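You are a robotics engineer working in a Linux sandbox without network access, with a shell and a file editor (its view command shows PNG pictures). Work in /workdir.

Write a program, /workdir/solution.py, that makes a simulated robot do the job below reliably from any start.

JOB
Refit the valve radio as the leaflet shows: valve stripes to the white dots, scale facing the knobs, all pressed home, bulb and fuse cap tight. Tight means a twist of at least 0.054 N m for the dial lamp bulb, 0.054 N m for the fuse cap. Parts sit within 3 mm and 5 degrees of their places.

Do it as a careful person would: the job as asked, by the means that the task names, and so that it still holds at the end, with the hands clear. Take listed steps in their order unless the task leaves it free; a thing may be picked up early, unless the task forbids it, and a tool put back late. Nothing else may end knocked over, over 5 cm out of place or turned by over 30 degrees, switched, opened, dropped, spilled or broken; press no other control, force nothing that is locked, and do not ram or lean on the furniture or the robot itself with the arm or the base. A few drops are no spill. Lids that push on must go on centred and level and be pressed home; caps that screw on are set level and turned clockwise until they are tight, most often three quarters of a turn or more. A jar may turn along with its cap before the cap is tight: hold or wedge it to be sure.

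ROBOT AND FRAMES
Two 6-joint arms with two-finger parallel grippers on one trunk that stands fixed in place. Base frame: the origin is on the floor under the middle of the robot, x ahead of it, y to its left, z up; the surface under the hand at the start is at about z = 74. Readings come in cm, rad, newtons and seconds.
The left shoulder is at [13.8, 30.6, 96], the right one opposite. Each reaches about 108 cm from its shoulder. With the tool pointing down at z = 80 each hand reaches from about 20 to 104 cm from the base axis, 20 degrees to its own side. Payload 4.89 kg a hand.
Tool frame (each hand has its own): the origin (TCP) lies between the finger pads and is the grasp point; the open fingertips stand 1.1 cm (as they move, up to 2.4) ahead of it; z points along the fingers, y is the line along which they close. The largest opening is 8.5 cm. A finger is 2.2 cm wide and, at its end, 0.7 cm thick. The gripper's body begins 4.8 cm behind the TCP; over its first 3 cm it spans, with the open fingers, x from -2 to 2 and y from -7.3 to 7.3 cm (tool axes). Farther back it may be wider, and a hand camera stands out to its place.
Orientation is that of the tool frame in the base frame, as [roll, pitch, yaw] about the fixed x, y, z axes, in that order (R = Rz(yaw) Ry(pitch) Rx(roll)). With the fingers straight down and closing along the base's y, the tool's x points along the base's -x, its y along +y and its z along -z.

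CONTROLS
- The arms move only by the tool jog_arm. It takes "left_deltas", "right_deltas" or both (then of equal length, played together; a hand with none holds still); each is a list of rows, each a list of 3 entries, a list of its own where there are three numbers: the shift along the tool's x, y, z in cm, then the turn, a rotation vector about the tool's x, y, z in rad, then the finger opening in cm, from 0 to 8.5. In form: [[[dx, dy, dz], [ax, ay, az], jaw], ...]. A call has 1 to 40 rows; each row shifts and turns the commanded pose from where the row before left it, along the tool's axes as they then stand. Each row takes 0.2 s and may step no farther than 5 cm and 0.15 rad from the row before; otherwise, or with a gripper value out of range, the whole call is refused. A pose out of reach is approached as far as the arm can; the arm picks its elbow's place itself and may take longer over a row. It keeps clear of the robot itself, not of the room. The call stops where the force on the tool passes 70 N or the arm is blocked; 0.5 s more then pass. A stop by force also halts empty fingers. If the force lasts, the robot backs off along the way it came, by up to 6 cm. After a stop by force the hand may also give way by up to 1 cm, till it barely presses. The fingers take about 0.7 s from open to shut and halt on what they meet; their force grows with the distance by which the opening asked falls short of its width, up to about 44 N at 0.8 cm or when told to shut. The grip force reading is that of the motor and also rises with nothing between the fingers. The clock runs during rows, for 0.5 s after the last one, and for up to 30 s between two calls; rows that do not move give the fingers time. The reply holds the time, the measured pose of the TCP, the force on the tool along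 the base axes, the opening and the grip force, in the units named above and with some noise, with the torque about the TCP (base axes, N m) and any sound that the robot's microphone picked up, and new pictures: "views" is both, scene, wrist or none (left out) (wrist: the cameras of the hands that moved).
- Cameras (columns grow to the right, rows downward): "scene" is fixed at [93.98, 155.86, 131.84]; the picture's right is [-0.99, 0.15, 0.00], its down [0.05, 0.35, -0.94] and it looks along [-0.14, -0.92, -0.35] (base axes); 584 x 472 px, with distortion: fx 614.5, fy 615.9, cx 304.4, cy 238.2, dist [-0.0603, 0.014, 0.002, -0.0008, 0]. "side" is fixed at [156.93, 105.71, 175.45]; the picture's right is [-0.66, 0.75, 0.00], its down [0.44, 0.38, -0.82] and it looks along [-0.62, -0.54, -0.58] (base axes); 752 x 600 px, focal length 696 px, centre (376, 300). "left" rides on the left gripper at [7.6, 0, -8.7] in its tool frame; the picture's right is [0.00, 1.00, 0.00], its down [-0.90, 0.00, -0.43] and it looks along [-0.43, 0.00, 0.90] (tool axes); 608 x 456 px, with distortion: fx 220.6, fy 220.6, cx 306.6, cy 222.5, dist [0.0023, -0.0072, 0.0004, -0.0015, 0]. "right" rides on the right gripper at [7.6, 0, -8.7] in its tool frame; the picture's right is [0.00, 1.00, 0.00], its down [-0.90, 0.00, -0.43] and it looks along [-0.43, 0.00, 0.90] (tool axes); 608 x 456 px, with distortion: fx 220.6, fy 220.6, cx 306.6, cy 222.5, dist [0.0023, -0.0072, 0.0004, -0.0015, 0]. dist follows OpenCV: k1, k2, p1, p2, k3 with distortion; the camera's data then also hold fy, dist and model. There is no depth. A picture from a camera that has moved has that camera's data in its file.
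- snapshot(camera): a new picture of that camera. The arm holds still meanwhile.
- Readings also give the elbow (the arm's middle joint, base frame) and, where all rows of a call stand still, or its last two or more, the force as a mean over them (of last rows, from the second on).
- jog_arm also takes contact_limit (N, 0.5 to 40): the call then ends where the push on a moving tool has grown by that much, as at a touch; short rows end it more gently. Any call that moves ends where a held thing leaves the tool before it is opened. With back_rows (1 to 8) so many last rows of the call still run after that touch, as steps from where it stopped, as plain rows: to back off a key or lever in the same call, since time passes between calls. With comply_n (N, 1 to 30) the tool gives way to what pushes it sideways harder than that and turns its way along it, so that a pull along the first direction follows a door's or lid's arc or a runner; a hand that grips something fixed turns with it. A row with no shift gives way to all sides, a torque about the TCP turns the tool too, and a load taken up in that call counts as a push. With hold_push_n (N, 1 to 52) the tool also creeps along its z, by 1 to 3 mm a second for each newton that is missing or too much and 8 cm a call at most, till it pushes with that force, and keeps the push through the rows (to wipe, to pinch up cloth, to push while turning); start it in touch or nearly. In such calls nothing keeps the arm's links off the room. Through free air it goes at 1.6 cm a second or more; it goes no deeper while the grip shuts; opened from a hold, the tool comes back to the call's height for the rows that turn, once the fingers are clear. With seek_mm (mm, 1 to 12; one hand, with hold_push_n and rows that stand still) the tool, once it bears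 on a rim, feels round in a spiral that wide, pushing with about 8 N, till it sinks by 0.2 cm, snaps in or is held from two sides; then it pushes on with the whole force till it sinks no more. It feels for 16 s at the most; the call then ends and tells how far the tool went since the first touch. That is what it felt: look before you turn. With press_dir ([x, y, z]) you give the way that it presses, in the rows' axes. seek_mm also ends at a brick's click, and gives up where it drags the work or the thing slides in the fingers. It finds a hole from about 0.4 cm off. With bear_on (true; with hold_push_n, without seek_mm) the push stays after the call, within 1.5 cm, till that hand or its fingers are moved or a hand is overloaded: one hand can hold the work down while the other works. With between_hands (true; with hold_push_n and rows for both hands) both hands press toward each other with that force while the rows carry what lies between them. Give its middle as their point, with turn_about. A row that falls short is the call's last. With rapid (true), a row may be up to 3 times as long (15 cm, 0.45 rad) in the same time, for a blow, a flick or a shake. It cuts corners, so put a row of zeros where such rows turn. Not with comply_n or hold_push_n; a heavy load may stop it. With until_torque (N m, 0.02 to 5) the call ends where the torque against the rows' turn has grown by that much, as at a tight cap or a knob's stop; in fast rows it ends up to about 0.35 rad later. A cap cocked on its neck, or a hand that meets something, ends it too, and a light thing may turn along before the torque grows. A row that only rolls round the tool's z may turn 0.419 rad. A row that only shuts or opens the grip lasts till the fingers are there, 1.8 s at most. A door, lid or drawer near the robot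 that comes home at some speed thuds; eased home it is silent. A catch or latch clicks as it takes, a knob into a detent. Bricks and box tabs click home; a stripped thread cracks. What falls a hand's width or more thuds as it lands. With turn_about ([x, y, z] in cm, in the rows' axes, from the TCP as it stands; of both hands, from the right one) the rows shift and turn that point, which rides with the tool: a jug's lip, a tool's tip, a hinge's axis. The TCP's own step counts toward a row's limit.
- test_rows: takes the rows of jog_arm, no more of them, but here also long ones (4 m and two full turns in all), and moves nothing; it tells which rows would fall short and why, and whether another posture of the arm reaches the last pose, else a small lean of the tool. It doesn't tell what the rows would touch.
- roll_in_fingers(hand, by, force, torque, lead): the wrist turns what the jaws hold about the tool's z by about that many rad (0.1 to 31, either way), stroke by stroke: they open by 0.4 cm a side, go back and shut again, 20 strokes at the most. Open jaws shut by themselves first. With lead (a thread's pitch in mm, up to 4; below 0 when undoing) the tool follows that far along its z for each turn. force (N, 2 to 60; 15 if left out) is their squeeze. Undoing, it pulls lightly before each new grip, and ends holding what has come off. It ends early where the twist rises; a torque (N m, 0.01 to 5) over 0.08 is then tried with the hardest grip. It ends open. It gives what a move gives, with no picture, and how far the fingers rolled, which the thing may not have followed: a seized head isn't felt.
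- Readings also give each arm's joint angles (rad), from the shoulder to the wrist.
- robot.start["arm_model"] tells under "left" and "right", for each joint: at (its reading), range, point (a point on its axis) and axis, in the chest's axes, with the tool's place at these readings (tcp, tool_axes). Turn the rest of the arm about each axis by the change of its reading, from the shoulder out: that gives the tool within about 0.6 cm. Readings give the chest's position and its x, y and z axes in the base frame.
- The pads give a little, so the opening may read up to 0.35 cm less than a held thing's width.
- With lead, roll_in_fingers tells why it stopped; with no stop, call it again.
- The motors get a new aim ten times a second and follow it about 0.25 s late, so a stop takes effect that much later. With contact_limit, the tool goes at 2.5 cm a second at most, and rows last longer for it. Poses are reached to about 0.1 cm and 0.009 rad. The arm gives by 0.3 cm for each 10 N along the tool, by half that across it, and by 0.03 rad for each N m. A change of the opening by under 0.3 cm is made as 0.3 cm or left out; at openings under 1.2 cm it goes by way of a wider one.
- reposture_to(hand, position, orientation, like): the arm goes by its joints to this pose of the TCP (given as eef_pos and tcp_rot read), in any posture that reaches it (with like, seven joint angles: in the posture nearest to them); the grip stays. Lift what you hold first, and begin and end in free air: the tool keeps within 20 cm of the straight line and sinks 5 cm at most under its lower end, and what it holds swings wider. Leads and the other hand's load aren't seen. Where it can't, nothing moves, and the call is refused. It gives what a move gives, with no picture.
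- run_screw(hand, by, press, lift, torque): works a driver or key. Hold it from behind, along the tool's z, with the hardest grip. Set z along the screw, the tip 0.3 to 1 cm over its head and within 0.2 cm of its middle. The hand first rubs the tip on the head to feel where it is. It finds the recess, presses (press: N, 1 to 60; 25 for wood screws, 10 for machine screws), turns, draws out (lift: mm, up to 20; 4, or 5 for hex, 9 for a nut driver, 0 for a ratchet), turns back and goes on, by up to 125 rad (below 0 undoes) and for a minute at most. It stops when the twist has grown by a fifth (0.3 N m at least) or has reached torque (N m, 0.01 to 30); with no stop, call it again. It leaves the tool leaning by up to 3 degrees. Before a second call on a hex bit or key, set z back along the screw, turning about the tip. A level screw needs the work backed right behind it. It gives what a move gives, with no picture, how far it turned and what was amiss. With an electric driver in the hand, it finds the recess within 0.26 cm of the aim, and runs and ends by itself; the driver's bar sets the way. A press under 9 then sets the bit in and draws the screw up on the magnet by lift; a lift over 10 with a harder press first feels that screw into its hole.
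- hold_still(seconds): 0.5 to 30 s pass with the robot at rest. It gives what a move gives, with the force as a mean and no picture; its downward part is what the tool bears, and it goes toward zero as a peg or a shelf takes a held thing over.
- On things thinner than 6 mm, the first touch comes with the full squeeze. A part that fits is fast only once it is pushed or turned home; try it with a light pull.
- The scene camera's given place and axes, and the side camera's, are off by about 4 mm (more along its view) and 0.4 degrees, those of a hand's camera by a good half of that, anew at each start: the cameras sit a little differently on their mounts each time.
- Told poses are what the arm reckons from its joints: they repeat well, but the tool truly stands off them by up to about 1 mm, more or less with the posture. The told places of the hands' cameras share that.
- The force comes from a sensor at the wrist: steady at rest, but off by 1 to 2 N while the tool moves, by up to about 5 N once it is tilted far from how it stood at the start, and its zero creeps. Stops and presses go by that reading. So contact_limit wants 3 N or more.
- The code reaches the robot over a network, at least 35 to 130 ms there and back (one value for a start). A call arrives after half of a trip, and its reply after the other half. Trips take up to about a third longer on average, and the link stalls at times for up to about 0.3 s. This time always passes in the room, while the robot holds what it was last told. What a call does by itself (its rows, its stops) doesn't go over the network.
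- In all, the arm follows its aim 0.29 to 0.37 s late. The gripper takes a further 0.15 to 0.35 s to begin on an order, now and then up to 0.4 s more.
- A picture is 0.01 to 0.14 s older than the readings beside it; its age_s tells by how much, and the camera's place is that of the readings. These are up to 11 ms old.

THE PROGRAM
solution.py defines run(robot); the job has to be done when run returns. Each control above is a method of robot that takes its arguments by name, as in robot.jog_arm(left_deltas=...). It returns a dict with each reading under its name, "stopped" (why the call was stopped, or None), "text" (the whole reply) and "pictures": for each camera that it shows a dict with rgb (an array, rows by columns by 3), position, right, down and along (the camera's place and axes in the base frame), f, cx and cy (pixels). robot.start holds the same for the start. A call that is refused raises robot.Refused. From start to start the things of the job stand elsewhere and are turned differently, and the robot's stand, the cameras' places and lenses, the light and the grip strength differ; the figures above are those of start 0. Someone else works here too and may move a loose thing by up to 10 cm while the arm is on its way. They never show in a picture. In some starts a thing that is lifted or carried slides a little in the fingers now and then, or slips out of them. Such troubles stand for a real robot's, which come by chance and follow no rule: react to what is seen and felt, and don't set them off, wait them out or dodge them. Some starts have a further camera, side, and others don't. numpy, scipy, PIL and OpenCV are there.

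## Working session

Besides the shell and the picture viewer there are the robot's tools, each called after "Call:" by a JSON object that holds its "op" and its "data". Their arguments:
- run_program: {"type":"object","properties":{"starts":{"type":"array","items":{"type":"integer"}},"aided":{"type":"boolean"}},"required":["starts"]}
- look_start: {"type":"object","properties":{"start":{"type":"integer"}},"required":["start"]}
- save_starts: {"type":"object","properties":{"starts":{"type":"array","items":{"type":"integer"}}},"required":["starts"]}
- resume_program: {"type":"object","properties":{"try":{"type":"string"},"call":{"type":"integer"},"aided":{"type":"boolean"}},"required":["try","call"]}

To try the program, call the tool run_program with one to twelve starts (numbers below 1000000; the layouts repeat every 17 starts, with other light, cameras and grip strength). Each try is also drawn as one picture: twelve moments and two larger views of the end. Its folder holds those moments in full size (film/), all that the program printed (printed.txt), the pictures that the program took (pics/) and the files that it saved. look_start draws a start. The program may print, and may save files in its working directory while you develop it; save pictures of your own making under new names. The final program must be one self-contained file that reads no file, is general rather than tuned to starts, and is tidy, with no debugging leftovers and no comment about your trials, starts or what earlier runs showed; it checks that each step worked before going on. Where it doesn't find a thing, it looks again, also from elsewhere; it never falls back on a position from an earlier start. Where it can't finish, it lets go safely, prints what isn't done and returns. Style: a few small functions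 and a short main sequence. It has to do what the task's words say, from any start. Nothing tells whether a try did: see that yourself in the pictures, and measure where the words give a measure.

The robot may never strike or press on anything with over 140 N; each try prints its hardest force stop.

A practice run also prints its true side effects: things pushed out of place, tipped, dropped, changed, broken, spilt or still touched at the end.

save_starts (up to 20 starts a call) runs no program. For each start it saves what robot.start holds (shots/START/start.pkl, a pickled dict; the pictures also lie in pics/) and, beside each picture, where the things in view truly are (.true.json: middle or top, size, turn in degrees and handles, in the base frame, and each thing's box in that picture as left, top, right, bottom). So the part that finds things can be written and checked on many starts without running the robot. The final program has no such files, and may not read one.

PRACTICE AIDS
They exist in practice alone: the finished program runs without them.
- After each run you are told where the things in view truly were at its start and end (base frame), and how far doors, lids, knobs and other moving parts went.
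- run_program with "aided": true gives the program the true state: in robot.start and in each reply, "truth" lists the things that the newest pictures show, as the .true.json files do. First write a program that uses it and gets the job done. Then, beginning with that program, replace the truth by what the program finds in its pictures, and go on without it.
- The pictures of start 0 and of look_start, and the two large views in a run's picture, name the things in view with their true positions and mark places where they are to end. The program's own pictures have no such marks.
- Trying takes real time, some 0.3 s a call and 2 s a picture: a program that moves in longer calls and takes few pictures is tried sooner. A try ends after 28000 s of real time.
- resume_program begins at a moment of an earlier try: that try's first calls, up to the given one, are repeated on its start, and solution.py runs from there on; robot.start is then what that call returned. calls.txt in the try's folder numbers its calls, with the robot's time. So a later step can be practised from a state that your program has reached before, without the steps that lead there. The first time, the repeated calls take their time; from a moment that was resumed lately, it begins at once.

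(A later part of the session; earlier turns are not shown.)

```bash
cd /workdir; cat src/70*.py
```

```text
# ---------------------------------------------------------------- deciding where a part goes next

def seat_move(bench, part, options):
    """The best of the grasps with which the part can go straight into its seat."""
    if part.kind.symmetry and not part.roll_known:
        return None
    if part.kind.symmetry and not part.kind.square:
        options = [replace(grasp, cost=grasp.cost + (1 + grasp.hold[1, 0]) / 2 * (part.kind.symmetry == 1))
                   for grasp in options if grasp.hold[2, 2] < -0.9]
    return next(pairings(bench.solids(part), bench.hand.side, part, [grasp for grasp in options if grasp.firm], bench.seats(part)), None)


def staging_move(bench, part, options, goals, onward, away, limit):
    """The best move to one of the goals; its cost, which must be below the limit, includes that of the onward moves from there."""
    side, solids, best, tried = bench.hand.side, bench.solids(part), None, []
    goals = [T for T in goals if bench.has_room(part, T, -0.8) and (away is None or np.linalg.norm(T[:3, 3] - away) > 12)]
    costs = np.array([1 + 0.2 * max(0, np.linalg.norm((T[:3, 3] - shoulder(side))[:2]) - 82) for T in goals])
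    for move in pairings(solids, side, part, options, goals, costs):
        if move.cost > limit or len(tried) > (5 if best else 14):
            break
        if not any(move.goal is T for T in tried):
            tried.append(move.goal)
            here = part.T, part.roll_known
            part.T, part.roll_known = move.goal, True
            further = grasps(solids, side, part)
            for step in onward:
                after = step(bench, part, further)
                if after and move.cost + after.cost < limit:
                    best, limit = replace(move, cost=move.cost + after.cost), move.cost + after.cost - 0.3
                if after:
                    break
            part.T, part.roll_known = here
    return best


def hole_move(bench, part, options, away=None, limit=20.0):
    """The same for standing the part in one of the trays' places."""
    holes = [T @ turn(Z * roll) for T in bench.stands(part) for roll in compass({"coil can": 4, "scale": 1}.get(part.name, 12))]
    if part.name == "capacitor" and not part.roll_known:
        options = [grasp for grasp in options if shows_pins(grasp)] or options
    return staging_move(bench, part, options, holes, [seat_move], away, limit)


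def shows_pins(grasp):
    eye = apply(grasp.hold, CAMERA[:3, 3])
    return np.hypot(eye[0], eye[1]) > 1.6 * eye[2]


def rest_move(bench, part, options, T, away=None, limit=20.0):
    """The same for laying the part, now at T, down elsewhere, turned about the upright only."""
    tilt = pose(rotation=T[:3, :3]) @ shift(z=-part.kind.height / 2)
    resting = shift(z=-min(apply(tilt, piece)[:, 2].min() for piece in part.kind.pieces)) @ tilt
    goals = [flat(*spot, yaw) @ resting for spot in bench.free_spots(part) for yaw in compass(12)]
    return staging_move(bench, part, options, goals, [seat_move, hole_move], away, limit)


def next_move(bench, part, options, T, away=None):
    """The first move on the cheapest way to the part's seat, and whether it ends there."""
    best = direct = seat_move(bench, part, options) if away is None else None
    if part.kind.pins or not best and not is_upright(T):
        best = hole_move(bench, part, options, away, best.cost - 1 if best else 20.0) or best
    if not (is_upright(T) and part.kind.pins):
        best = rest_move(bench, part, options, T, away, best.cost - 1.5 if best else 20.0) or best
    return best, best is direct


# ---------------------------------------------------------------- picking and placing

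def close_in(bench, part, grasp, views):
    """Brings the open fingers over the part and corrects its pose by one more picture; tells whether the grasp still has room."""
    hand = bench.hand
    hand.jaw = grasp.width + 2 * grasp.slack
    travel(bench, backed_off(part.T @ grasp.hold, HOVER))
    view = hand.look()
    bench.track(view)
    solids = bench.solids(part)
    T = refit(views + [view], part.kind, part.T, solids, rolling=False)[0]
    if gap(T, part.T)[0] > 0.6 or is_missing(view, part.kind, T, solids):
        raise Trouble("it is no longer where it was")
    part.T = T
    return approach_clearance(solids, hand.side, (T @ grasp.hold)[None], hand.jaw)[0] > -0.05


def pick(bench, part, grasp):
    """Lifts the part; tells whether it came free."""
    hand, tool = bench.hand, part.T @ grasp.hold
    part.tried += (tool,)
    hand.line(backed_off(tool, HOVER - 1), rest=1)
    hand.settle(backed_off(tool, HOVER - 1))
    if hand.play(between(hand.tool, backed_off(tool, 1.5), 0.5) + between(backed_off(tool, 1.5), tool, 0.25), contact_limit=6):
        hand.settle(tool)
    short = gap(hand.tool, tool)[0]
    if short < 0.35:
        hand.grip(grasp.width - 1.2)
    if short >= 0.35 or abs(hand.opening - grasp.width) > min(0.5, 0.7 * grasp.width):
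        hand.grip(grasp.width + 2 * grasp.slack)
        raise Trouble("the fingers did not close on it" if short < 0.35 else "the fingers met something on their way down")
    tool = backed_off(tool, short * (short > 0.1))
    bench.load, bench.grasp = part, replace(grasp, width=hand.opening, hold=inverse(part.T) @ tool, origin=tool)
    here, part.T = part.T, None
    if not hand.line(shift(z=1.6) @ tool, 0.3, contact_limit=10) and bench.is_holding():
        hand.line(tool, 0.3, contact_limit=6)
        let_go(bench, here)
        return False
    check_load(bench)
    hand.line(shift(z=HOVER) @ tool, 2.0)
    check_load(bench)
    return True


def check_load(bench):
    if not bench.is_holding():
        raise Trouble("it slipped out of the fingers")


def held_pose(view, kind, grasp):
    """Where the picture puts the held part, its height aside. It may have slid the way that is down, or was when it was taken."""
    start = view.tool @ inverse(grasp.hold)
    pivot = aimed(apply(view.tool, Z * (fingertip(grasp.width) - 1)), start[:3, 2], view.tool[:3, 1])
    ray, was_down = unit(pivot[:3, 3] - view.camera[:3, 3]), view.tool[:3, :3] @ -grasp.origin[2, :3]
    slides = [(0.0, Z)] + list(itertools.product(np.arange(0.3, 1.6, 0.2), [-Z] + [was_down] * int(was_down[2] > -0.9)))
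    fits = []
    for length, way in slides:
        place = lambda n, view=None: shift(*length * way) @ pivot @ shift(*n[:3]) @ turn((n[3], n[4], 0)) @ inverse(pivot) @ start
        n = fit_edges([view], kind.pieces, place, (0.01, 0.015, 0.015, 0.005, 0.005), (3, 2))[0]
        doubt = 4 * n[:3] @ n[:3] + (length > 0) * (0.15 + 0.03 * length + 0.1 * (way @ ray) ** 8)
        fits.append((edge_support(view, kind.pieces, place(n)) - doubt, shift(z=-length * way[2]) @ place(n)))
    return max(fits, key=lambda fit: fit[0])[1]


def measure_load(bench):
    """Corrects the hold, and the near fixtures, by a picture."""
    hand, part, grasp = bench.hand, bench.load, bench.grasp
    view, kind = hand.look(), part.kind
    check_load(bench)
    if min(kind.half) > 0.7:
        T = held_pose(view, kind, grasp)
        if kind.symmetry and not kind.square:
            roll = pin_roll([view], kind, T) if shows_pins(grasp) else stripe_roll([view], T) if kind.symmetry == 1 else None
            if roll is not None:
                T, part.roll_known = T @ turn(Z * roll), True
        grasp.hold = inverse(T) @ view.tool
    bench.track(view)


def let_go(bench, T):
    hand = bench.hand
    bench.load.T, bench.load.rating, bench.load = T, 1.0, None
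    hand.grip(bench.grasp.width + 0.8)
    hand.play(between(hand.tool, backed_off(hand.tool, 1.5), 0.75) + between(backed_off(hand.tool, 1.5), backed_off(hand.tool, HOVER), 2.5))


def give_way(hand, force, torque, axis):
    """A small level move that eases the side force on the tool, and the twist about the upright through the point axis."""
    sideways = (0.02 * force[:2] * (abs(force[:2]) > 0.8)).clip(-0.08, 0.08)
    if axis is None:
        return shift(*sideways)
    twist = torque[2] + np.cross(hand.tool[:3, 3] - axis, force)[2] / 100
    twisted = abs(twist) > 0.04 + 0.1 * np.hypot(*hand.tool[:2, 2])
    return shift(*axis) @ flat(*sideways, 0, np.clip(0.1 * twist * twisted, -0.02, 0.02)) @ shift(*-axis)


def ease_down(hand, home, limit, rim=0.0, axis=None):
    """Lowers the tool toward the height home, giving way, till it snaps in or pushes with the limit. It is slow near home and rim.

    Gives the height over home at which it ends, and the way from the TCP to where it then bears."""
    snaps, untouched = hand.snaps, True
    for count in range(70):
        force, torque, height = hand.force - hand.zero[0], hand.torque - hand.zero[1], hand.tool[2, 3] - home
        room = height if height < rim - 0.45 else height - rim
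        if force[2] > limit or height < -0.7 or hand.snaps > snaps and force[2] > 10:
            break
        eased = give_way(hand, force, torque, axis) @ hand.tool
        if untouched and force[2] < 1.5 and room > 0.6:
            untouched = hand.line(shift(z=0.3 - room) @ eased, 0.2, rest=1, contact_limit=4)
        else:
            strained = count < 30 and (gap(eased, hand.tool)[1] > 0.01 or np.linalg.norm(force[:2]) > 4)
            hand.line(shift(z=-0.03 if strained else -np.clip(0.025 * (limit + 1 - force[2]), 0.1, 0.25)) @ eased, rest=1)
    for _ in range(3):
        if hand.force[2] - hand.zero[0][2] > 4:
            hand.line(shift(z=0.028 * (hand.force[2] - hand.zero[0][2] - 2)) @ hand.tool, rest=1)
    return height, 100 * np.cross(Z, torque) / max(force[2], 1)


def hover(hand, tool):
    """Brings the tool to the pose from above, or as near as it gets without touching, and takes the force there as zero."""
    above = shift(z=max(0.0, hand.tool[2, 3] - tool[2, 3])) @ tool
    hand.tare()
    free = hand.force[2]
    if hand.play(between(hand.tool, above, 1.0) + between(above, tool, 0.3) + [tool], contact_limit=4):
        hand.settle(tool)
    else:
        hand.line(shift(z=0.4) @ hand.tool)
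    hand.tare()
    for _ in range(3):
        if hand.force[2] > free + 1.2:
            hand.line(shift(z=0.3) @ hand.tool)
            hand.tare()


def feel_socket(bench, home):
    """Feels the pins into their holes, with a twist each way for a round part; tells whether they went in."""
    hand, kind = bench.hand, bench.load.kind
    sunk = hand.seek()
    level = max(hand.tool[2, 3] + sunk, home + bench.load.depth) - 0.42
    for twist in (0.2, -0.4) * (not kind.square):
        if hand.tool[2, 3] > level:
            axis = shift(*(hand.tool @ inverse(bench.grasp.hold))[:3, 3])
            turns = [axis @ turn(Z * angle) @ inverse(axis) @ hand.tool for angle in np.linspace(0, twist, 1 + int(abs(twist) / 0.033))]
            if not hand.bear([hand.tool] * 5 + turns, 9, until_torque=0.15) or hand.tool[2, 3] < level + 0.15:
                hand.seek()
    return hand.tool[2, 3] < level


def probes(bench, goal, keyed):
    """Offsets (x, y, roll) to try in turn where the held part does not find its place at once."""
    kind, grasp = bench.load.kind, bench.grasp
    across = unit((goal @ grasp.hold)[:3, 1] * (1, 1, 0))
    along = np.cross(Z, across)
    sizes = [(Z, roll) for roll in {1: (0.3,), 2: (0.4, 0.8, 1.2, 1.55)}[kind.symmetry]] if keyed and not kind.square else []
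    sizes += [(across, 0.15), (along, 0.15)] * (kind.half[0] > 5) + [(along, 0.3), (across, 0.3)]
    sizes += [(along, 0.75), (along, 1.2)] * int(grasp.origin[2, :3] @ (goal @ grasp.hold)[2, :3] < 0.9)
    offsets = [sign * size * way for way, size in sizes for sign in (1, -1)]
    tools = np.array([nudged(goal, offset) @ grasp.hold for offset in offsets])
    room = approach_clearance(bench.solids(), bench.hand.side, shift(z=0.5) @ tools, grasp.width + 0.6)
    return [offset for offset, free in zip(offsets, room) if free > -0.1]


def set_in(bench, goal, depth, free, touch, push):
    """Feels the held part into the place at goal, where a miss would stop it depth higher, and pushes it down.

    It may sit lower in the fingers than is known. The scale tries away from an end that is caught."""
    hand, kind, hold = bench.hand, bench.load.kind, bench.grasp.hold
    keyed = len(kind.pins) > 1 and bench.covers("deck", goal[:3, 3])
    home, offset, around, snaps = (goal @ hold)[2, 3], np.zeros(3), probes(bench, goal, keyed), hand.snaps
    for _ in range(len(around) + 4):
        hover(hand, shift(z=free) @ nudged(goal, offset) @ hold)
        end = 0.0
        if keyed:
            is_in = feel_socket(bench, home)
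        else:
            height, lever = ease_down(hand, home, touch, depth)
            is_in, end = -0.6 < height < depth - 0.45 or not depth or hand.snaps > snaps, lever @ goal[:3, 0] * (kind.half[0] > 5)
            if not is_in and height > 0 and kind.half[0] < 5:
                hand.seek()
                is_in = "sank" in hand.stopped and hand.tool[2, 3] > home - 0.6
        check_load(bench)
        if is_in:
            ease_down(hand, home, push, axis=(hand.tool @ inverse(hold))[:3, 3] if keyed else None)
            return
        free = max(free, hand.tool[2, 3] - home + 0.4)
        hand.line(shift(z=home + free - hand.tool[2, 3]) @ hand.tool, 0.5)
        if abs(end) <= 5 and not around:
            break
        offset = offset - 0.14 * np.sign(end) * goal[:3, 0] if abs(end) > 5 else around.pop(0)
    raise Trouble("it did not go in")


def from_above(bench, part, height, opening, rolls=(0,), tilt=0.0):
    """A roomy tool pose that has the fingertips at this height of the seated part, or None."""
    side, solids = bench.hand.side, bench.solids(*[other for other in bench.parts if other.place == part.place])
    tools = np.array([bench.seats(part)[0] @ flat(0, 0, height, yaw) @ turn(X * (np.pi + tilt)) @ shift(z=-fingertip(opening))
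                      for yaw in compass(36)])
    room = np.min([approach_clearance(solids, side, tools @ turn(Z * roll), opening) for roll in rolls], 0)
    wrist = backward(side, np.r_[tools, [bench.hand.tool]])[0][:, 5]
    room[wrist[:-1] - max(rolls) < -ROLL_LIMIT] = -1
    return tools[np.argmax(np.where(room > 0, room.clip(None, 1.0), -9) - 0.05 * abs(wrist[:-1] - wrist[-1]))] if room.max() > 0 else None


def feel_for(bench, part, goal, to_seat):
    """The numbers for set_in: depth, free height, touch and push force."""
    if to_seat:
        return part.depth, part.free, part.touch, part.touch if not part.pressed else 27 if bench.grasp.hold[2, 2] < -0.8 else 18
    sunk = 4.3 if part.name == "scale" else bench.floor(goal[None, :3, 3])[0] - goal[2, 3]
    return (sunk, sunk + 0.4, 3, 3) if sunk > 0.5 else (0, 0.6, 2.2, 2.2)


def deliver(bench, move, to_seat, away=None):
    """Takes the held part to the move's goal, or to another one if it turns out to sit otherwise in the fingers."""
    part, hand, solids = bench.load, bench.hand, bench.solids()
    for _ in range(3):
        frame = "deck" if to_seat else "tray" if bench.covers("tray", move.goal[:3, 3]) else "rack"
        feel, local = feel_for(bench, part, move.goal, to_seat), inverse(bench.frames[frame]) @ move.goal
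        travel(bench, shift(z=feel[1] + 1.7) @ move.goal @ bench.grasp.hold)
        if feel[0]:
            measure_load(bench)
        goal = bench.frames[frame] @ local
        if not part.kind.square and not (to_seat and part.kind.symmetry):
            goal = goal @ turn(Z * yaw_of(move.hold @ inverse(bench.grasp.hold)))
        tool = goal @ bench.grasp.hold
        if gap(tool, hand.tool)[1] < 0.3 and approach_clearance(solids, hand.side, tool[None], move.width + 0.6)[0] > -0.1:
            part.tried += (tool,)
            set_in(bench, goal, *feel)
            let_go(bench, goal)
            return to_seat
        move, to_seat = next_move(bench, part, [bench.grasp], goal, away)
        if move is None:
            break
    raise Trouble("there is no place to which this hold can take it")


def put_back(bench):
    """Sets the held part down where it was taken from."""
    hand, part, grasp = bench.hand, bench.load, bench.grasp
    goal = grasp.origin @ inverse(grasp.hold)
    feel = feel_for(bench, part, goal, gap(goal, bench.seats(part)[0])[0] < 1.5)
    travel(bench, shift(z=feel[1] + 1.7) @ grasp.origin)
    try:
        set_in(bench, goal, *feel)
    except Trouble:
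        ease_down(hand, grasp.origin[2, 3], 3)
    let_go(bench, goal)


# ---------------------------------------------------------------- freeing a part that can't be grasped

def drag_tool(bench, part, start, stroke):
    """A pose in which the shut fingertips bear on the lying part's top, and which stays clear over the stroke."""
    kind, side = part.kind, bench.hand.side
    point = apply(start, Z * (kind.height / 2 + (0.6 if len(kind.bands) < 2 else -0.6) * bool(kind.pins)))
    point[2] = 2 * point[2] - bench.floor(point)
    if not kind.square and abs(unit(stroke) @ start[:3, 2]) < 0.5:
        point -= unit(stroke) * min(0.5, np.linalg.norm(stroke) / 4)
    for tilts, yaws, near in (((0, 15, 30, 45), 24, 0.0), (range(20, 62, 2), 96, 0.7 * kind.square)):
        leans = [turn(Y * -np.radians(tilt)) @ turn(X * np.pi) @ shift(1.1 * (tilt > 0), 0, -fingertip(0)) @ turn(Z * camera)
                 for tilt in tilts for camera in (0, np.pi)]
        spot = point + near * unit((shoulder(side) - point) * (1, 1, 0))
        tools = (np.array([flat(*spot, yaw) for yaw in compass(yaws)])[:, None] @ leans).reshape(-1, 4, 4)
        for share in (0, 0.5, 1):
            tools = tools[approach_clearance(bench.solids(part), side, shift(*stroke * share - 0.15 * Z) @ tools, 0.0) > 0]
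        if len(tools):
            room = np.min([approach_clearance(bench.solids(part), side, shift(*stroke * share) @ tools, 0.0) for share in (0, 1)], 0)
            costs = np.arccos(-tools[:, 2, 2].clip(-1, 1)) + 0.3 * abs(tools[:, :3, 1] @ start[:3, 2]) + 2 * (0.5 - room).clip(0)
            return tools[(costs + strain(backward(side, tools)[0]) / 3).argmin()]
    return None


def drag_ways(bench, part):
    """Lists of one or two straight legs, along and across the part or the rack, the shortest first."""
    own = np.arctan2(part.T[1, 2], part.T[0, 2])
    askew = (yaw_of(bench.frames["rack"]) - own + np.pi / 4) % (np.pi / 2) - np.pi / 4
    yaws = [own] + [own + askew] * int(abs(askew) > 0.03 and (part.kind.square or abs(askew) < 0.3))
    yaws += [yaw + np.pi / 2 for yaw in yaws] * part.kind.square
    both_ways = lambda *lengths: [0] + [sign * length for length in lengths for sign in (1, -1)]
    steps = itertools.product(both_ways(0.8, 1.5, 2.5, 4), both_ways(1.5, 3, 5, 7, 10, 13, 16, 19, 22, 25))
    for (a, b), yaw in itertools.product(sorted(steps, key=lambda step: 2.5 * abs(step[0]) + abs(step[1]))[1:], yaws):
        across, along = a * heading(yaw + np.pi / 2), b * heading(yaw)
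        yield from [[across, along], [along, across]] if a and b else [[across + along]]


def drag_plan(bench, part):
    """The tool's pose, its stroke and the part's shift for the first leg of the shortest drag after which it can be grasped."""
    solids = bench.solids(part)
    gearing = lambda leg: 1 if part.kind.square or abs(unit(leg) @ part.T[:3, 2]) > 0.5 else 2
    has_room = functools.cache(lambda *offset: bench.has_room(part, shift(*offset) @ part.T, 0.3))
    is_free = functools.cache(lambda *offset: any(grasp.slack > 0.3 for grasp in grasps(solids, bench.hand.side, replace(part, T=shift(*offset) @ part.T))))
    for legs in drag_ways(bench, part):
        stops = np.cumsum([0 * Z] + legs, 0)
        way = [T[:3, 3].round(1) for A, B in zip(stops, stops[1:]) for T in between(shift(*A), shift(*B), 1.5)]
        if bench.on_table(part.middle + stops[-1]) and all(has_room(*offset) for offset in way) and is_free(*way[-1]):
            strokes = [leg * gearing(leg) * min(1, (10 if gearing(leg) == 1 else 1.6) / np.linalg.norm(leg)) for leg in legs]
            tools = [drag_tool(bench, part, shift(*stop) @ part.T, stroke) for stop, stroke in zip(stops, strokes)]
            if all(tool is not None for tool in tools):
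                return tools[0], strokes[0], strokes[0] / gearing(legs[0])
    return None


def drag(bench, part, tool, stroke, result):
    hand = bench.hand
    hand.jaw = 0.0
    travel(bench, shift(z=3) @ tool)
    hand.line(shift(z=0.6) @ tool, 1.0, rest=1)
    hand.tare()
    if hand.line(shift(z=-0.5) @ tool, 0.1, contact_limit=3):
        raise Trouble("the fingertips did not find it")
    end = shift(*stroke) @ hand.tool
    hand.bear([hand.tool] * 3 + between(hand.tool, end, max(0.2, np.linalg.norm(stroke) / 30)) + [end] * 2, 3.5)
    part.T, part.roll_known = shift(*result) @ part.T, False
    hand.play(between(hand.tool, shift(z=0.6) @ hand.tool, 0.2) + [shift(z=3) @ hand.tool])


def in_the_way(bench, part):
    """Of the loose parts round it that were not moved for it yet, the nearest that can be grasped, or else the nearest of all."""
    apart = lambda other: np.linalg.norm((other.middle - part.middle)[:2])
    others = [other for other in bench.parts if other.T is not None and not other.fitted and other not in (part, *part.cleared)]
    others = sorted((other for other in others if apart(other) < 25), key=apart)
    return next((other for other in others if grasps(bench.solids(other), bench.hand.side, other)), others[0] if others else None)


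def advance(bench, part, away=None):
    """Handles the part once: drags it free, clears a neighbour away or carries it on. Tells whether it is in its seat."""
    views = inspect(bench, part)
    for _ in range(3):
        options = grasps(bench.solids(part), bench.hand.side, part)
        move, to_seat = next_move(bench, part, options, part.T, away)
        if not move or close_in(bench, part, move, views):
            break
    if move and pick(bench, part, move):
        return deliver(bench, move, to_seat, away)
    if move and gap(part.T, bench.seats(part)[0])[0] > 1.0:
        raise Trouble("it is held fast")
    if move:
        return True
    plan = None if is_upright(part.T) or len(options) > 30 else drag_plan(bench, part)
    if plan:
        drag(bench, part, *plan)
        return False
    other = in_the_way(bench, part) if away is None else None
    if other is None:
        raise Trouble("the fingers can't get at it")
    before = other.middle
    advance(bench, other, part.middle)
    part.cleared += (other,) * int(np.linalg.norm(other.middle - before) > 10.5)
    return False
```

```bash
cd /workdir; cat src/80*.py; cat dbg.py; cat dbg_wraps.py
```

```text
# ---------------------------------------------------------------- making a part fast, and the main sequence

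def press_home(bench, part):
    """Presses on the part's top with shut fingers, lightly where it only has to be felt."""
    hand, tools = bench.hand, (from_above(bench, part, part.kind.height, 0.0, tilt=tilt) for tilt in (0, 0.15, 0.3))
    tool = next((tool for tool in tools if tool is not None), None)
    if tool is None:
        raise Trouble("the hand has no room over it")
    hand.line(shift(z=max(0.0, tool[2, 3] + 2.5 - hand.tool[2, 3])) @ hand.tool)
    hand.grip(0.0)
    travel(bench, shift(z=2.5) @ tool)
    hover(hand, shift(z=1.3) @ tool)
    snaps = hand.snaps
    height, _ = ease_down(hand, tool[2, 3], 12 if part.pressed else 5)
    if part.pressed and height < 1.0:
        height, _ = ease_down(hand, tool[2, 3], 45)
    hand.line(shift(z=3) @ tool, 1.0)
    if hand.snaps == snaps and not -0.4 < height < 0.22:
        raise Trouble("it does not sit home")


def final_twist(hand, width):
    """Turns on slowly; tells whether the measured twist got well over what counts as tight."""
    hand.tare()
    hand.grip(width - 0.3)
    for _ in range(16):
        hand.play([hand.tool @ turn(Z * 0.03)] * 2)
        if hand.torque[2] - hand.zero[1][2] > 0.1:
            return True
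    return False


def screw_tight(bench, part):
    """Screws in the part that rests on its holder, in strokes as long as the room round it allows."""
    hand, kind, width = bench.hand, part.kind, part.kind.widths[0]
    for stroke in (2.6, 2.0, 1.5, 1.1, 0.7):
        tool = from_above(bench, part, kind.grip[1] - 0.9, width + 1.0, np.arange(-0.1, stroke + 0.6, 0.15))
        if tool is not None:
            break
    else:
        raise Trouble("the hand has no room to turn it")
    hand.jaw = width + 1.2
    travel(bench, shift(z=HOVER) @ tool)
    if likeness([hand.look()], kind, bench.seats(part)[0]) < 0.15:
        raise Trouble("it does not stand on its holder")
    if not hand.line(tool, 1.0, rest=1, contact_limit=6):
        raise Trouble("the fingers met something on their way down")
    hand.settle(tool)
    hand.jaw, tight = width + 0.9, False
    for _ in range(int(34 / stroke)):
        part.screwed += hand.roll(stroke)
        tight = bool(hand.stopped) and part.screwed > 6 and final_twist(hand, width)
        if tight or hand.stopped:
            break
        hand.grip(width + 0.9)
        hand.line(shift(z=hand.tool[2, 3] - tool[2, 3]) @ tool, rest=1)
    hand.grip(width + 1.0)
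    hand.line(shift(z=HOVER) @ hand.tool, 2.0)
    if not tight:
        raise Trouble("it did not get tight")


def recover(bench):
    """Gets the hand empty and clear after a step went wrong."""
    hand, part = bench.hand, bench.load
    hand.play([hand.tool])
    if bench.is_holding():
        move = hole_move(bench, part, [bench.grasp])
        with contextlib.suppress(Trouble):
            if move:
                deliver(bench, move, False, away=np.zeros(3))
        if bench.is_holding():
            put_back(bench)
    elif part:
        part.T, bench.load = lying(part.kind, *hand.tool[:2, 3], TABLE_Z + min(part.kind.half), 0), None
    hand.line(backed_off(hand.tool, max(0.0, 86 - hand.tool[2, 3])), 1.5)


def make_fast(bench, part, snapped):
    if part.name in ("bulb", "fuse cap"):
        screw_tight(bench, part)
    elif not snapped:
        press_home(bench, part)


def fit(bench, part):
    """Takes the part to its place step by step, and recovers from what goes wrong on the way."""
    troubles = 0
    for _ in range(20):
        try:
            if bench.load:
                recover(bench)
            snaps = bench.hand.snaps
            if advance(bench, part):
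                make_fast(bench, part, bench.hand.snaps > snaps)
                part.fitted = True
                return
        except Trouble as trouble:
            print(f"{part.name}: {trouble}")
            troubles += 1
            with contextlib.suppress(Trouble):
                recover(bench)
                if troubles % 3 == 0:
                    survey(bench)
    raise Trouble(f"the {part.name} could not be fitted")


def withdraw(bench):
    """Sets down what the hand still holds, and lifts it clear."""
    hand = bench.hand
    if bench.is_holding():
        ease_down(hand, TABLE_Z, 3)
        let_go(bench, None)
    hand.line(raised(hand.side, hand.tool, 100))


def run(robot):
    bench = None
    try:
        bench = overview([Hand(robot, "left"), Hand(robot, "right")])
        calibrate(bench)
        survey(bench)
        for part in bench.parts:
            fit(bench, part)
    except Trouble as trouble:
        print(f"Stopped: {trouble}.")
    if bench:
        withdraw(bench)
    print("Not fitted:", ", ".join(part.name for part in (bench.parts if bench else leaflet_parts()) if not part.fitted) or "nothing")


# ---- development logging (not part of the final program)
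import pickle,time,os,traceback,copy,io
np.set_printoptions(precision=2,suppress=True,linewidth=220)
def _off(r): return type(r).__name__=='Replay'
class _Rec:
    def __init__(s,robot,n=0):
        s.r,s.n,s.t,s.truth=robot,n,robot.start['time'],{}
        s.start,s.Refused=robot.start,robot.Refused
        s.f=open('log.pkl','wb') if not _off(robot) else None
        s.put('start',{},robot.start)
    def put(s,name,kw,d):
        s.t=d.get('time',s.t)
        if d.get('truth') and name in('snapshot','start'):
            s.truth.update({k:t for k,t in s.truth.items()});names=[t['name'] for t in d['truth']]
            for i,t in enumerate(d['truth']): s.truth[t['name']+str(names[:i].count(t['name']))]=t
        s.last=d
        if s.f:
            e=dict(d);e['pictures']={k:dict(p,rgb=cv2.imencode('.png',np.ascontiguousarray(p['rgb']))[1].tobytes()) for k,p in (d.get('pictures') or {}).items()}
            pickle.dump((s.n,name,kw,e),s.f);s.f.flush()
    def __getattr__(s,name):
        def call(**kw):
            if s.t>OPT.get('until',1e9)+200: raise SystemError('out of time')
            d=getattr(s.r,name)(**kw);s.n+=1;s.put(name,kw,d)
            x=[l for l in d.get('text','').split('\n') if l.startswith('heard')]
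            if x: _log('   ',*x)
            return d
        return call
_R=None;_depth=[0];_LOG=None
def _log(*a):
    global _LOG
    line='%4d %4.0fs c%3.0f '%(_R.n,_R.t,time.process_time())+'  '*_depth[0]+' '.join(map(str,a))
    if _off(_R.r): __import__("sys").stdout.write(line+"\n")
    else:
        _LOG=_LOG or open('log.txt','w');_LOG.write(line+'\n');_LOG.flush()
def _p(T):
    if T is None: return 'None'
    return '(%.2f %.2f %.2f %s)'%(*T[:3,3],('up yaw%.0f tilt%.1f'%(np.degrees(yaw_of(T)),np.degrees(np.arccos(min(1,T[2,2]))))) if T[2,2]>.9 else 'ax%.0f el%.0f'%(np.degrees(np.arctan2(T[1,2],T[0,2])),np.degrees(np.arcsin(T[2,2]))))
def _g(m):
    if m is None: return 'None'
    return 'tilt%.0f z%.1f x%.1f w%.2f sl%.1f c%.1f goal%s'%(np.degrees(np.arccos(np.clip(-m.hold[2,2],-1,1))),m.hold[2,3],np.hypot(*m.hold[:2,3]),m.width,m.slack,m.cost,_p(m.goal))
def _wrap(name,before=None,after=None):
    f=globals().get(name) if '.' not in name else getattr(globals()[name.split('.')[0]],name.split('.')[1])
    if f is None: return
    def g(*a,**k):
        if before: _log(name,before(*a,**k))
        _depth[0]+=bool(before)
        try: r=f(*a,**k)
        except Trouble as e:
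            if not getattr(e,'seen',0): _log('!!',name,e);e.seen=1
            raise
        finally: _depth[0]-=bool(before)
        if after: _log(name+' ->',after(r,*a,**k))
        return r
    if '.' in name: setattr(globals()[name.split('.')[0]],name.split('.')[1],g)
    else: globals()[name]=g
def _err(part):
    "nearest truth item of that name"
    if part.T is None: return ''
    key={'plug':'plug','fuse':'mains','bulb':'#','fuse cap':'#'}.get(part.name,part.name)
    c=[t for n,t in _R.truth.items() if key in n and 'centre' in t]
    if not c: return ''
    t=min(c,key=lambda t:np.linalg.norm(part.middle-t['centre']))
    return 'err%s tyaw%s ttilt%s'%(part.middle-t['centre'],t.get('yaw'),t.get('tilt'))
def _dump(bench,tag):
    if _off(_R.r) and not os.environ.get('DUMP'): return
    r=bench.hand.robot;bench.hand.robot=None;rep=bench.hand.reply;bench.hand.reply=None
    d=dict(n=_R.n,hand=dict(bench.hand.__dict__),parts=[dict(p.__dict__,cleared=()) for p in bench.parts],rest={k:v for k,v in bench.__dict__.items() if k not in('hand','parts','load','grasp','gripped')})
    d['truth']=_R.truth
    if bench.load: d['load']=bench.parts.index(bench.load),dict(bench.grasp.__dict__)
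    pickle.dump(d,open(f'{OPT.get("dir",".")}/state_{tag}.pkl','wb'));bench.hand.robot,bench.hand.reply=r,rep
def _restore(robot,f):
    d=pickle.load(open(f,'rb'));hand=Hand.__new__(Hand);hand.__dict__.update(d['hand']);hand.robot=robot
    if not _off(robot.r): hand.read(robot.start)
    bench=Bench(hand);bench.__dict__.update(d['rest'])
    for p,q in zip(bench.parts,d['parts']):
        for k in q:
            if k not in('place','home','depth','free','touch','pressed'): setattr(p,k,q[k])
    if 'load' in d: bench.load,bench.grasp=bench.parts[d['load'][0]],Grasp(**d['load'][1])
    robot.truth=d.get('truth',robot.truth);robot.n=d['n'];return bench
exec(open('/workdir/dbg_wraps.py').read())
_run=run
class _GiveUp(BaseException): pass
_troubles=[0];_recover=recover
def recover(*a,**k):
    _troubles[0]+=1
    try: _recover(*a,**k)
    finally:
        if _troubles[0]>=OPT.get('troubles',99): raise _GiveUp()
def run(robot):
    global _R
    _R=_Rec(robot)
    if not _off(robot): open('opt.txt','w').write(repr(OPT))
    try:
        if 'state' in OPT or 'only' in OPT or 'upto' in OPT:
            if 'state' in OPT: bench=_restore(_R,OPT['state'].replace('/workdir/','') if _off(robot) else OPT['state'])
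            else:
                bench=overview([Hand(_R,'left'),Hand(_R,'right')]);calibrate(bench);survey(bench)
            only=OPT.get('only',range(OPT.get('upto',19)))
            if isinstance(only,dict): only=only.get(int((OPT.get('dir') or os.getcwd()).split('start')[-1].split('_')[0]),range(19))
            failed=[]
            for i,part in enumerate(bench.parts):
                if not part.fitted and i in only:
                    _troubles[0]=0
                    try:
                        if _R.t>OPT.get('until',1e9): raise Trouble('late')
                        fit(bench,part)
                    except (Trouble,_GiveUp) as e: failed.append(part.name);_log('GAVE UP',part.name,e)
            print('failed',failed)
            withdraw(bench)
            _dump(bench,'end')
            if 'collect' in OPT: _collect(bench)
        else: _run(_R)
    except Exception: 
        print(traceback.format_exc()[-300:]);_log(traceback.format_exc())
    print('calls',_R.n,'time',_R.t,'cpu',round(time.process_time()))
def _collect(bench):
    names={'aerial':'aerial','coil can':'coil','capacitor':'capac','detector':'detector','output':'output','rectifier':'rectifier','mixer':'mixer','amplifier':'amplifier','plug':'plug','fuse':'mains'}
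    pts=[(np.array(t['centre'],float),t['tilt']<30) for t in _R.start['truth'] if any(k in t['name'] for k in names.values())]
    pts+=[(p.middle,is_upright(p.T)) for p in (bench.parts[5],bench.parts[11],bench.parts[15],bench.parts[16]) if p.T is not None]
    for p in bench.parts:
        if p.T is not None and np.linalg.norm(p.middle-bench.frames['deck'][:3,3])>55: p.T=None
    for m,up in pts:
        side=unit((shoulder(bench.hand.side)-m)*(1,1,0))
        try: look_at(bench,m,Z*15+11*side if up else Z*18)
        except Trouble as e: _log('no look',m)
_wrap('overview',lambda h:'',lambda b,h:(b.hand.name,{k:_p(v) for k,v in b.frames.items()}))
_wrap('calibrate',None,lambda r,b:(b.hand.mount[:3,3],rotvec(b.hand.mount)*57.3,_p(b.frames['deck']),[(t['centre'],t['yaw']) for n,t in _R.truth.items() if 'chassis' in n]))
_wrap('survey',lambda b,*a:'',lambda r,b,*a:({k:_p(v) for k,v in b.frames.items()},len(b.bystanders)))
_wrap('Bench.find_parts',None,lambda r,b,ps,*a:('\n'+' '*22).join(f'{p.name} {_p(p.T)} r{p.rating:.2f} {_err(p)}' for p in ps))
_wrap('inspect',lambda b,p:(_dump(b,'i%d'%_R.n),p.name)[1],lambda r,b,p:f'{_p(p.T)} roll_known {p.roll_known} {_err(p)}')
_nm=next_move
def next_move(b,*a,**k): _dump(b,'n%d'%_R.n);return _nm(b,*a,**k)
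_wrap('next_move',None,lambda r,b,p,o,*a:f'{len(o)} options; {_g(r[0])} seat={r[1]}')
_wrap('close_in',None,lambda r,b,p,*a:f'{r} {_p(p.T)} {_err(p)}')
_wrap('Hand.seek',None,lambda r,h:'sunk %.2f at %s %s'%(r,h.tool[:3,3],h.stopped[:50]))
_wrap('feel_socket',None,lambda r,b,home:'%s H %.2f %s'%(r,b.hand.tool[2,3]-home,_p(b.hand.tool@inverse(b.grasp.hold))))
_wrap('put_back',lambda b:'')
_wrap('pick',lambda b,p,g:_g(g),lambda r,b,*a:f'{r} open {b.hand.opening}')
def _ml(b): _dump(b,'m%d'%_R.n);_ml.h=b.grasp.hold.copy();_ml.d=b.frames['deck'].copy();return ''
_wrap('measure_load',_ml,lambda r,b:f'hold change {(_ml.h@inverse(b.grasp.hold))[:3,3]} {rotvec(_ml.h@inverse(b.grasp.hold))*57.3} deck {(inverse(_ml.d)@b.frames["deck"])[:3,3]} {_err(replace(b.load,T=b.hand.tool@inverse(b.grasp.hold)))}')
_wrap('set_in',lambda b,g,*a:(_p(g),np.round(a,2).tolist()))
_wrap('ease_down',None,lambda r,h,*a,**k:f'height {r[0]:.2f} lever {r[1][:2]} at {h.tool[:3,3]}')
_wrap('in_the_way',None,lambda r,*a:r and r.name)
_wrap('drag_plan',None,lambda r,*a:r and r[1:])
_wrap('drag',lambda *a:'')
_wrap('screw_tight',lambda *a:'',lambda r,b,p:f'ok {p.screwed:.1f}')
_wrap('recover',lambda *a:'')
def _fit(b,p): _dump(b,'%02d'%b.parts.index(p));return '#%d %s'%(b.parts.index(p),p.name)
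_wrap('fit',_fit)
_wrap('Bench.find_fixtures',None,lambda r,b,*a:{k:np.round(v,2).tolist() for k,v in b.scores.items()})
_wrap('travel')
_wrap('press_home',lambda *a:'')
_wrap('stripe_roll',None,lambda r,v,T,*a:r if r is None else '%.0f -> %s'%(np.degrees(r),_p(T@turn(Z*r))))
_wrap('pin_roll',None,lambda r,v,k,T,*a:r if r is None else '%.0f -> %s'%(np.degrees(r),_p(T@turn(Z*r))))
```

```bash
cd /workdir; cat ed.py; cat fk.sh; cat rp.py; cat pl.sh; sed -n 1,200p fake.py
```

```text
def sub(f,a,b,n=1):
    import glob
    f=glob.glob(f'/workdir/src/{f}*')[0] if f[0].isdigit() else f
    s=open(f).read();assert s.count(a)>=1,(f,a);assert n==0 or s.count(a)==n,(f,a,s.count(a));open(f,'w').write(s.replace(a,b))
def fn(f,name,new):
    "replace a top-level def (or a method if name starts with '.')"
    import glob,re
    f=glob.glob(f'/workdir/src/{f}*')[0];s=open(f).read()
    if name[0]=='.': m=re.search(r'^    def %s\(.*?(?=^    (def |@)|^\S|\Z)'%name[1:],s,re.S|re.M);tail='\n\n' if re.match(r'    \S',s[m.end():]) else '\n\n\n'
    else: m=re.search(r'^def %s\(.*?(?=^(def |@|class |# ---|[A-Z_]+ = )|\Z)'%name,s,re.S|re.M);tail='\n\n\n'
    open(f,'w').write(s[:m.start()]+(new.strip('\n')+tail if new else '')+s[m.end():])
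export OMP_NUM_THREADS=1; timeout 1500 python fake.py 0 1 2 3 4 5 6 7 > v/o1.txt 2>&1 & 
timeout 1500 python fake.py 8 9 10 11 12 13 14 15 16 > v/o2.txt 2>&1; wait; cat v/o1.txt v/o2.txt | sed 's/!the [a-z ]* could not[a-z ]*,//g'
import replay,numpy as np,cv2,sys,pickle,glob,time
sys.tracebacklimit=-0 or 6
from mont import mont
G=replay.env();globals().update({k:v for k,v in G.items() if k[:2]!='__'});P=G['_p']
def label(im,t): im=im.copy();cv2.putText(im,str(t),(3,13),0,.42,(0,0,0),3);cv2.putText(im,str(t),(3,13),0,.42,(0,255,255),1);return im
def draw(view,items=(),zoom=3,half=None,centre=None,gamma=.7):
    im=(255*(view.rgb/255)**gamma).astype('u1')[:,:,::-1]
    if half:
        c=np.round(view.project(np.array(centre,float))).astype(int);o=c-half
        im=cv2.warpAffine(im,np.array([[1.,0,-o[0]],[0,1,-o[1]]]),(2*half,2*half))
    else:o=np.zeros(2)
    im=cv2.resize(im,None,fx=zoom,fy=zoom,interpolation=cv2.INTER_CUBIC)
    for pieces,T in items:
        pts,n=outline(view,pieces,T)
        for u in (view.project(apply(T,pts))-o+.5)*zoom-.5:
            if 0<=u[0]<im.shape[1]-1 and 0<=u[1]<im.shape[0]-1: im[int(u[1]+.5),int(u[0]+.5)]=(0,255,0)
    return im
def pk(f): return pickle.load(open(f,'rb'))
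def RUN(n,s=''): return glob.glob(f'runs/{n:03d}_start{s}'+('*' if s=='' else ''))[0]
def dr(view,items=(),zoom=4,half=50,centre=None,gamma=.7):
    im=draw(view,items,zoom,half,centre,gamma);m=(im==(0,255,0)).all(-1);im[cv2.dilate(m.astype('u1'),np.ones((2,2)))>0]=(0,255,0);return im
def ST(n,s,tag):
    run=RUN(n,s);return run,replay.state(G,run,tag)
#!/bin/bash
# pl.sh RUN START N [lines]: log of part N (survey listings dropped)
sed -n "/fit #$3 /,/fit #$(($3+1)) /p" runs/$(printf %03d $1)_start$2/log.txt | grep -v '^      *[a-z]' | sed 's/ c *[0-9]* / /; s/  */ /g; s/Bench.find_parts ->/found/; s/roll_known/rk/; s/ up yaw/ y/g; s/ tilt0.0)/)/g; s/hold change/dh/' | grep -v 'measure_load $\| inspect [a-z]\| pick tilt\| recover $' | sed "s/np.float64//g; s/9999999[0-9]*//g" | cut -c1-${W:-170} | head -${4:-40}
"kinematic dry run of the planning on the stored scenes"
from rp import *
import traceback
class Replay:
    class Refused(Exception): pass
    def __init__(s,side):
        s.T=aimed((60,40*side,116),-Z,-X);s.side=side;s.nm='left' if side>0 else 'right';s.jaw=8.5;s.t=0;s.bench=None;s.start=s.rep()
    def rep(s,stop=None):
        n=s.nm;return {'time':s.t,'stopped':stop,n+'_eef_pos':s.T[:3,3],n+'_tcp_rot':Rotation.from_matrix(s.T[:3,:3]).as_euler('xyz'),n+'_opening':s.jaw,n+'_grasp_force':0,n+'_wrist_force':np.zeros(3),n+'_torque':np.zeros(3),'pictures':{},'text':''}
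    def jog_arm(s,**k):
        rows=k[s.nm+'_deltas'];assert 1<=len(rows)<=40
        for d,a,j in rows:
            assert np.linalg.norm(d)<=5 and np.linalg.norm(a)<=.15,(d,a)
            s.T=s.T@pose(d,Rotation.from_rotvec(a).as_matrix())
            if not backward(s.side,s.T[None])[1][0]: print('UNREACHABLE ROW',s.T[:3,3])
            s.jaw=j if j>=s.width else s.width
            if j>=s.width: s.width=0
        s.t+=.2*len(rows)+.6
        return s.rep()
    width=0
    def hold_still(s,seconds): s.t+=seconds;return s.rep()
def go(s,quiet=True):
    d=pk(f'v/scene{s}.pkl');side=1 if d['deck'][1,3]>0 else -1
    F=Replay(side);R=G['_Rec'](F);G['_R']=R;hand=Hand(R,F.nm);b=Bench(hand);F.bench=b
    b.frames=dict(deck=d['deck'],rack=d['rack'],tray=d['tray'],spare=d['spare'],leaflet=d['leaf']);b.bystanders=[post(d['spare'],2.5,y,1.9,6) for y in(-9.2,0,9.2)]
    left=list(d['parts']);used=set()
    for p in b.parts:
        k=[i for i,q in enumerate(left) if q[0]==p.name]
        if k: p.T=left.pop(k[0])[1]
        else:
            for i,T in enumerate(b.stands(p)):
                if (p.name,i) not in used: used.add((p.name,i));p.T=T;break
    feet = [apply(T, patch(0, 0, *FIXTURES[name][3:])) for name, T in b.frames.items()]
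    b.rim = cv2.convexHull(np.float32(np.vstack(feet + [part.middle for part in b.parts if part.T is not None])[:, :2]))
    ev=[];log=[]
    if quiet: G['_log']=lambda *a:(log.append(a),ev.append('!'+str(a[2])[-14:]) if a[:2]==('!!','') else 0)
    def inspect(bench,part):
        if len(ev)>9 or len(ev)>1 and ev[-1]==ev[-2] and ev[-1][0]=='!': raise KeyError
        look_at(bench,part.middle,Z*18)
        if part.kind.square or not part.kind.symmetry or is_upright(part.T)==(part.kind.symmetry==1): part.roll_known=True
        return []
    def ease_down(hand,home,*a,**k): hand.line(shift(z=home-hand.tool[2,3])@hand.tool);return 0,np.zeros(3)
    def close_in(bench,part,grasp,views): F.width=0;hand.jaw=grasp.width+2*grasp.slack;travel(bench,backed_off(part.T@grasp.hold,HOVER));return True
    def measure_load(bench):
        if bench.load.name=='capacitor' and shows_pins(bench.grasp): bench.load.roll_known=True
    def drag(bench,part,tool,stroke,result):
        hand.jaw=0;travel(bench,shift(z=3)@tool);hand.line(shift(*stroke)@hand.tool);part.T,part.roll_known=shift(*result)@part.T,False;ev.append('drag%.0f'%np.linalg.norm(result))
    def pick(bench,part,grasp):
        ev.append('%s%.0f'%(part.name[:3] if part is not cur else '',np.degrees(np.arccos(np.clip(-grasp.hold[2,2],-1,1)))))
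        F.width=0;hand.jaw=grasp.width+2*grasp.slack;travel(bench,backed_off(part.T@grasp.hold,HOVER));hand.line(part.T@grasp.hold);F.width=grasp.width;hand.grip(grasp.width-1.2)
        bench.load,bench.grasp,part.T=part,replace(grasp,width=hand.opening,origin=hand.tool),None;hand.line(shift(z=HOVER)@hand.tool);return True
    def screw(bench,part):
        for stroke in (2.6,2.0,1.5,1.1,0.7,0):
            if from_above(bench,part,part.kind.grip[1]-.9,part.kind.widths[0]+1,np.arange(-.1,stroke+.6,.15)) is not None: break
        ev.append('s%.1f'%stroke)
    def press(bench,part):
        if all(from_above(bench,part,part.kind.height,0.,tilt=t) is None for t in(0,.15,.3)): ev.append('nopress')
    Hand.look=lambda s:None;Bench.track=lambda s,v:None
    G.update(inspect=inspect,close_in=close_in,feel_socket=lambda b,h:True,ease_down=ease_down,measure_load=measure_load,drag=drag,pick=pick,screw_tight=screw,press_home=press,survey=lambda b:None)
    out=[];t0=time.process_time()
    for cur in b.parts:
        del ev[:];first=[(p.T,p.fitted) for p in b.parts],b.frames,b.bystanders,b.rim,side
        try: fit(b,cur)
        except (Trouble,KeyError,AssertionError) as e: pickle.dump(first,open(f'v/f_{s}_{b.parts.index(cur)}.pkl','wb'));ev.append('FAIL');cur.T=b.seats(cur)[0];cur.fitted=True;b.load=None
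        if ev!=['0']: out.append(cur.name[:3]+':'+','.join(ev[:6]+ev[6:][-1:]))
    print(s,*out,'t%.0f cpu%.0f'%(F.t,time.process_time()-t0),flush=True)
    return b
G['print']=lambda *a:G['_log']('!!','',*a)
def load(s,i):
    L,fr,by,rim,side=pk(f'v/f_{s}_{i}.pkl');F=Replay(side);G['_R']=G['_Rec'](F);b=Bench(Hand(G['_R'],F.nm));b.frames,b.bystanders,b.rim=fr,by,rim
    for p,(T,f) in zip(b.parts,L): p.T,p.fitted=T,f
    return b,b.parts[i]
if __name__=='__main__':
    for s in sys.argv[1:]:
        try: go(int(s.strip('v')),'v' not in s)
        except Exception: traceback.print_exc()
```

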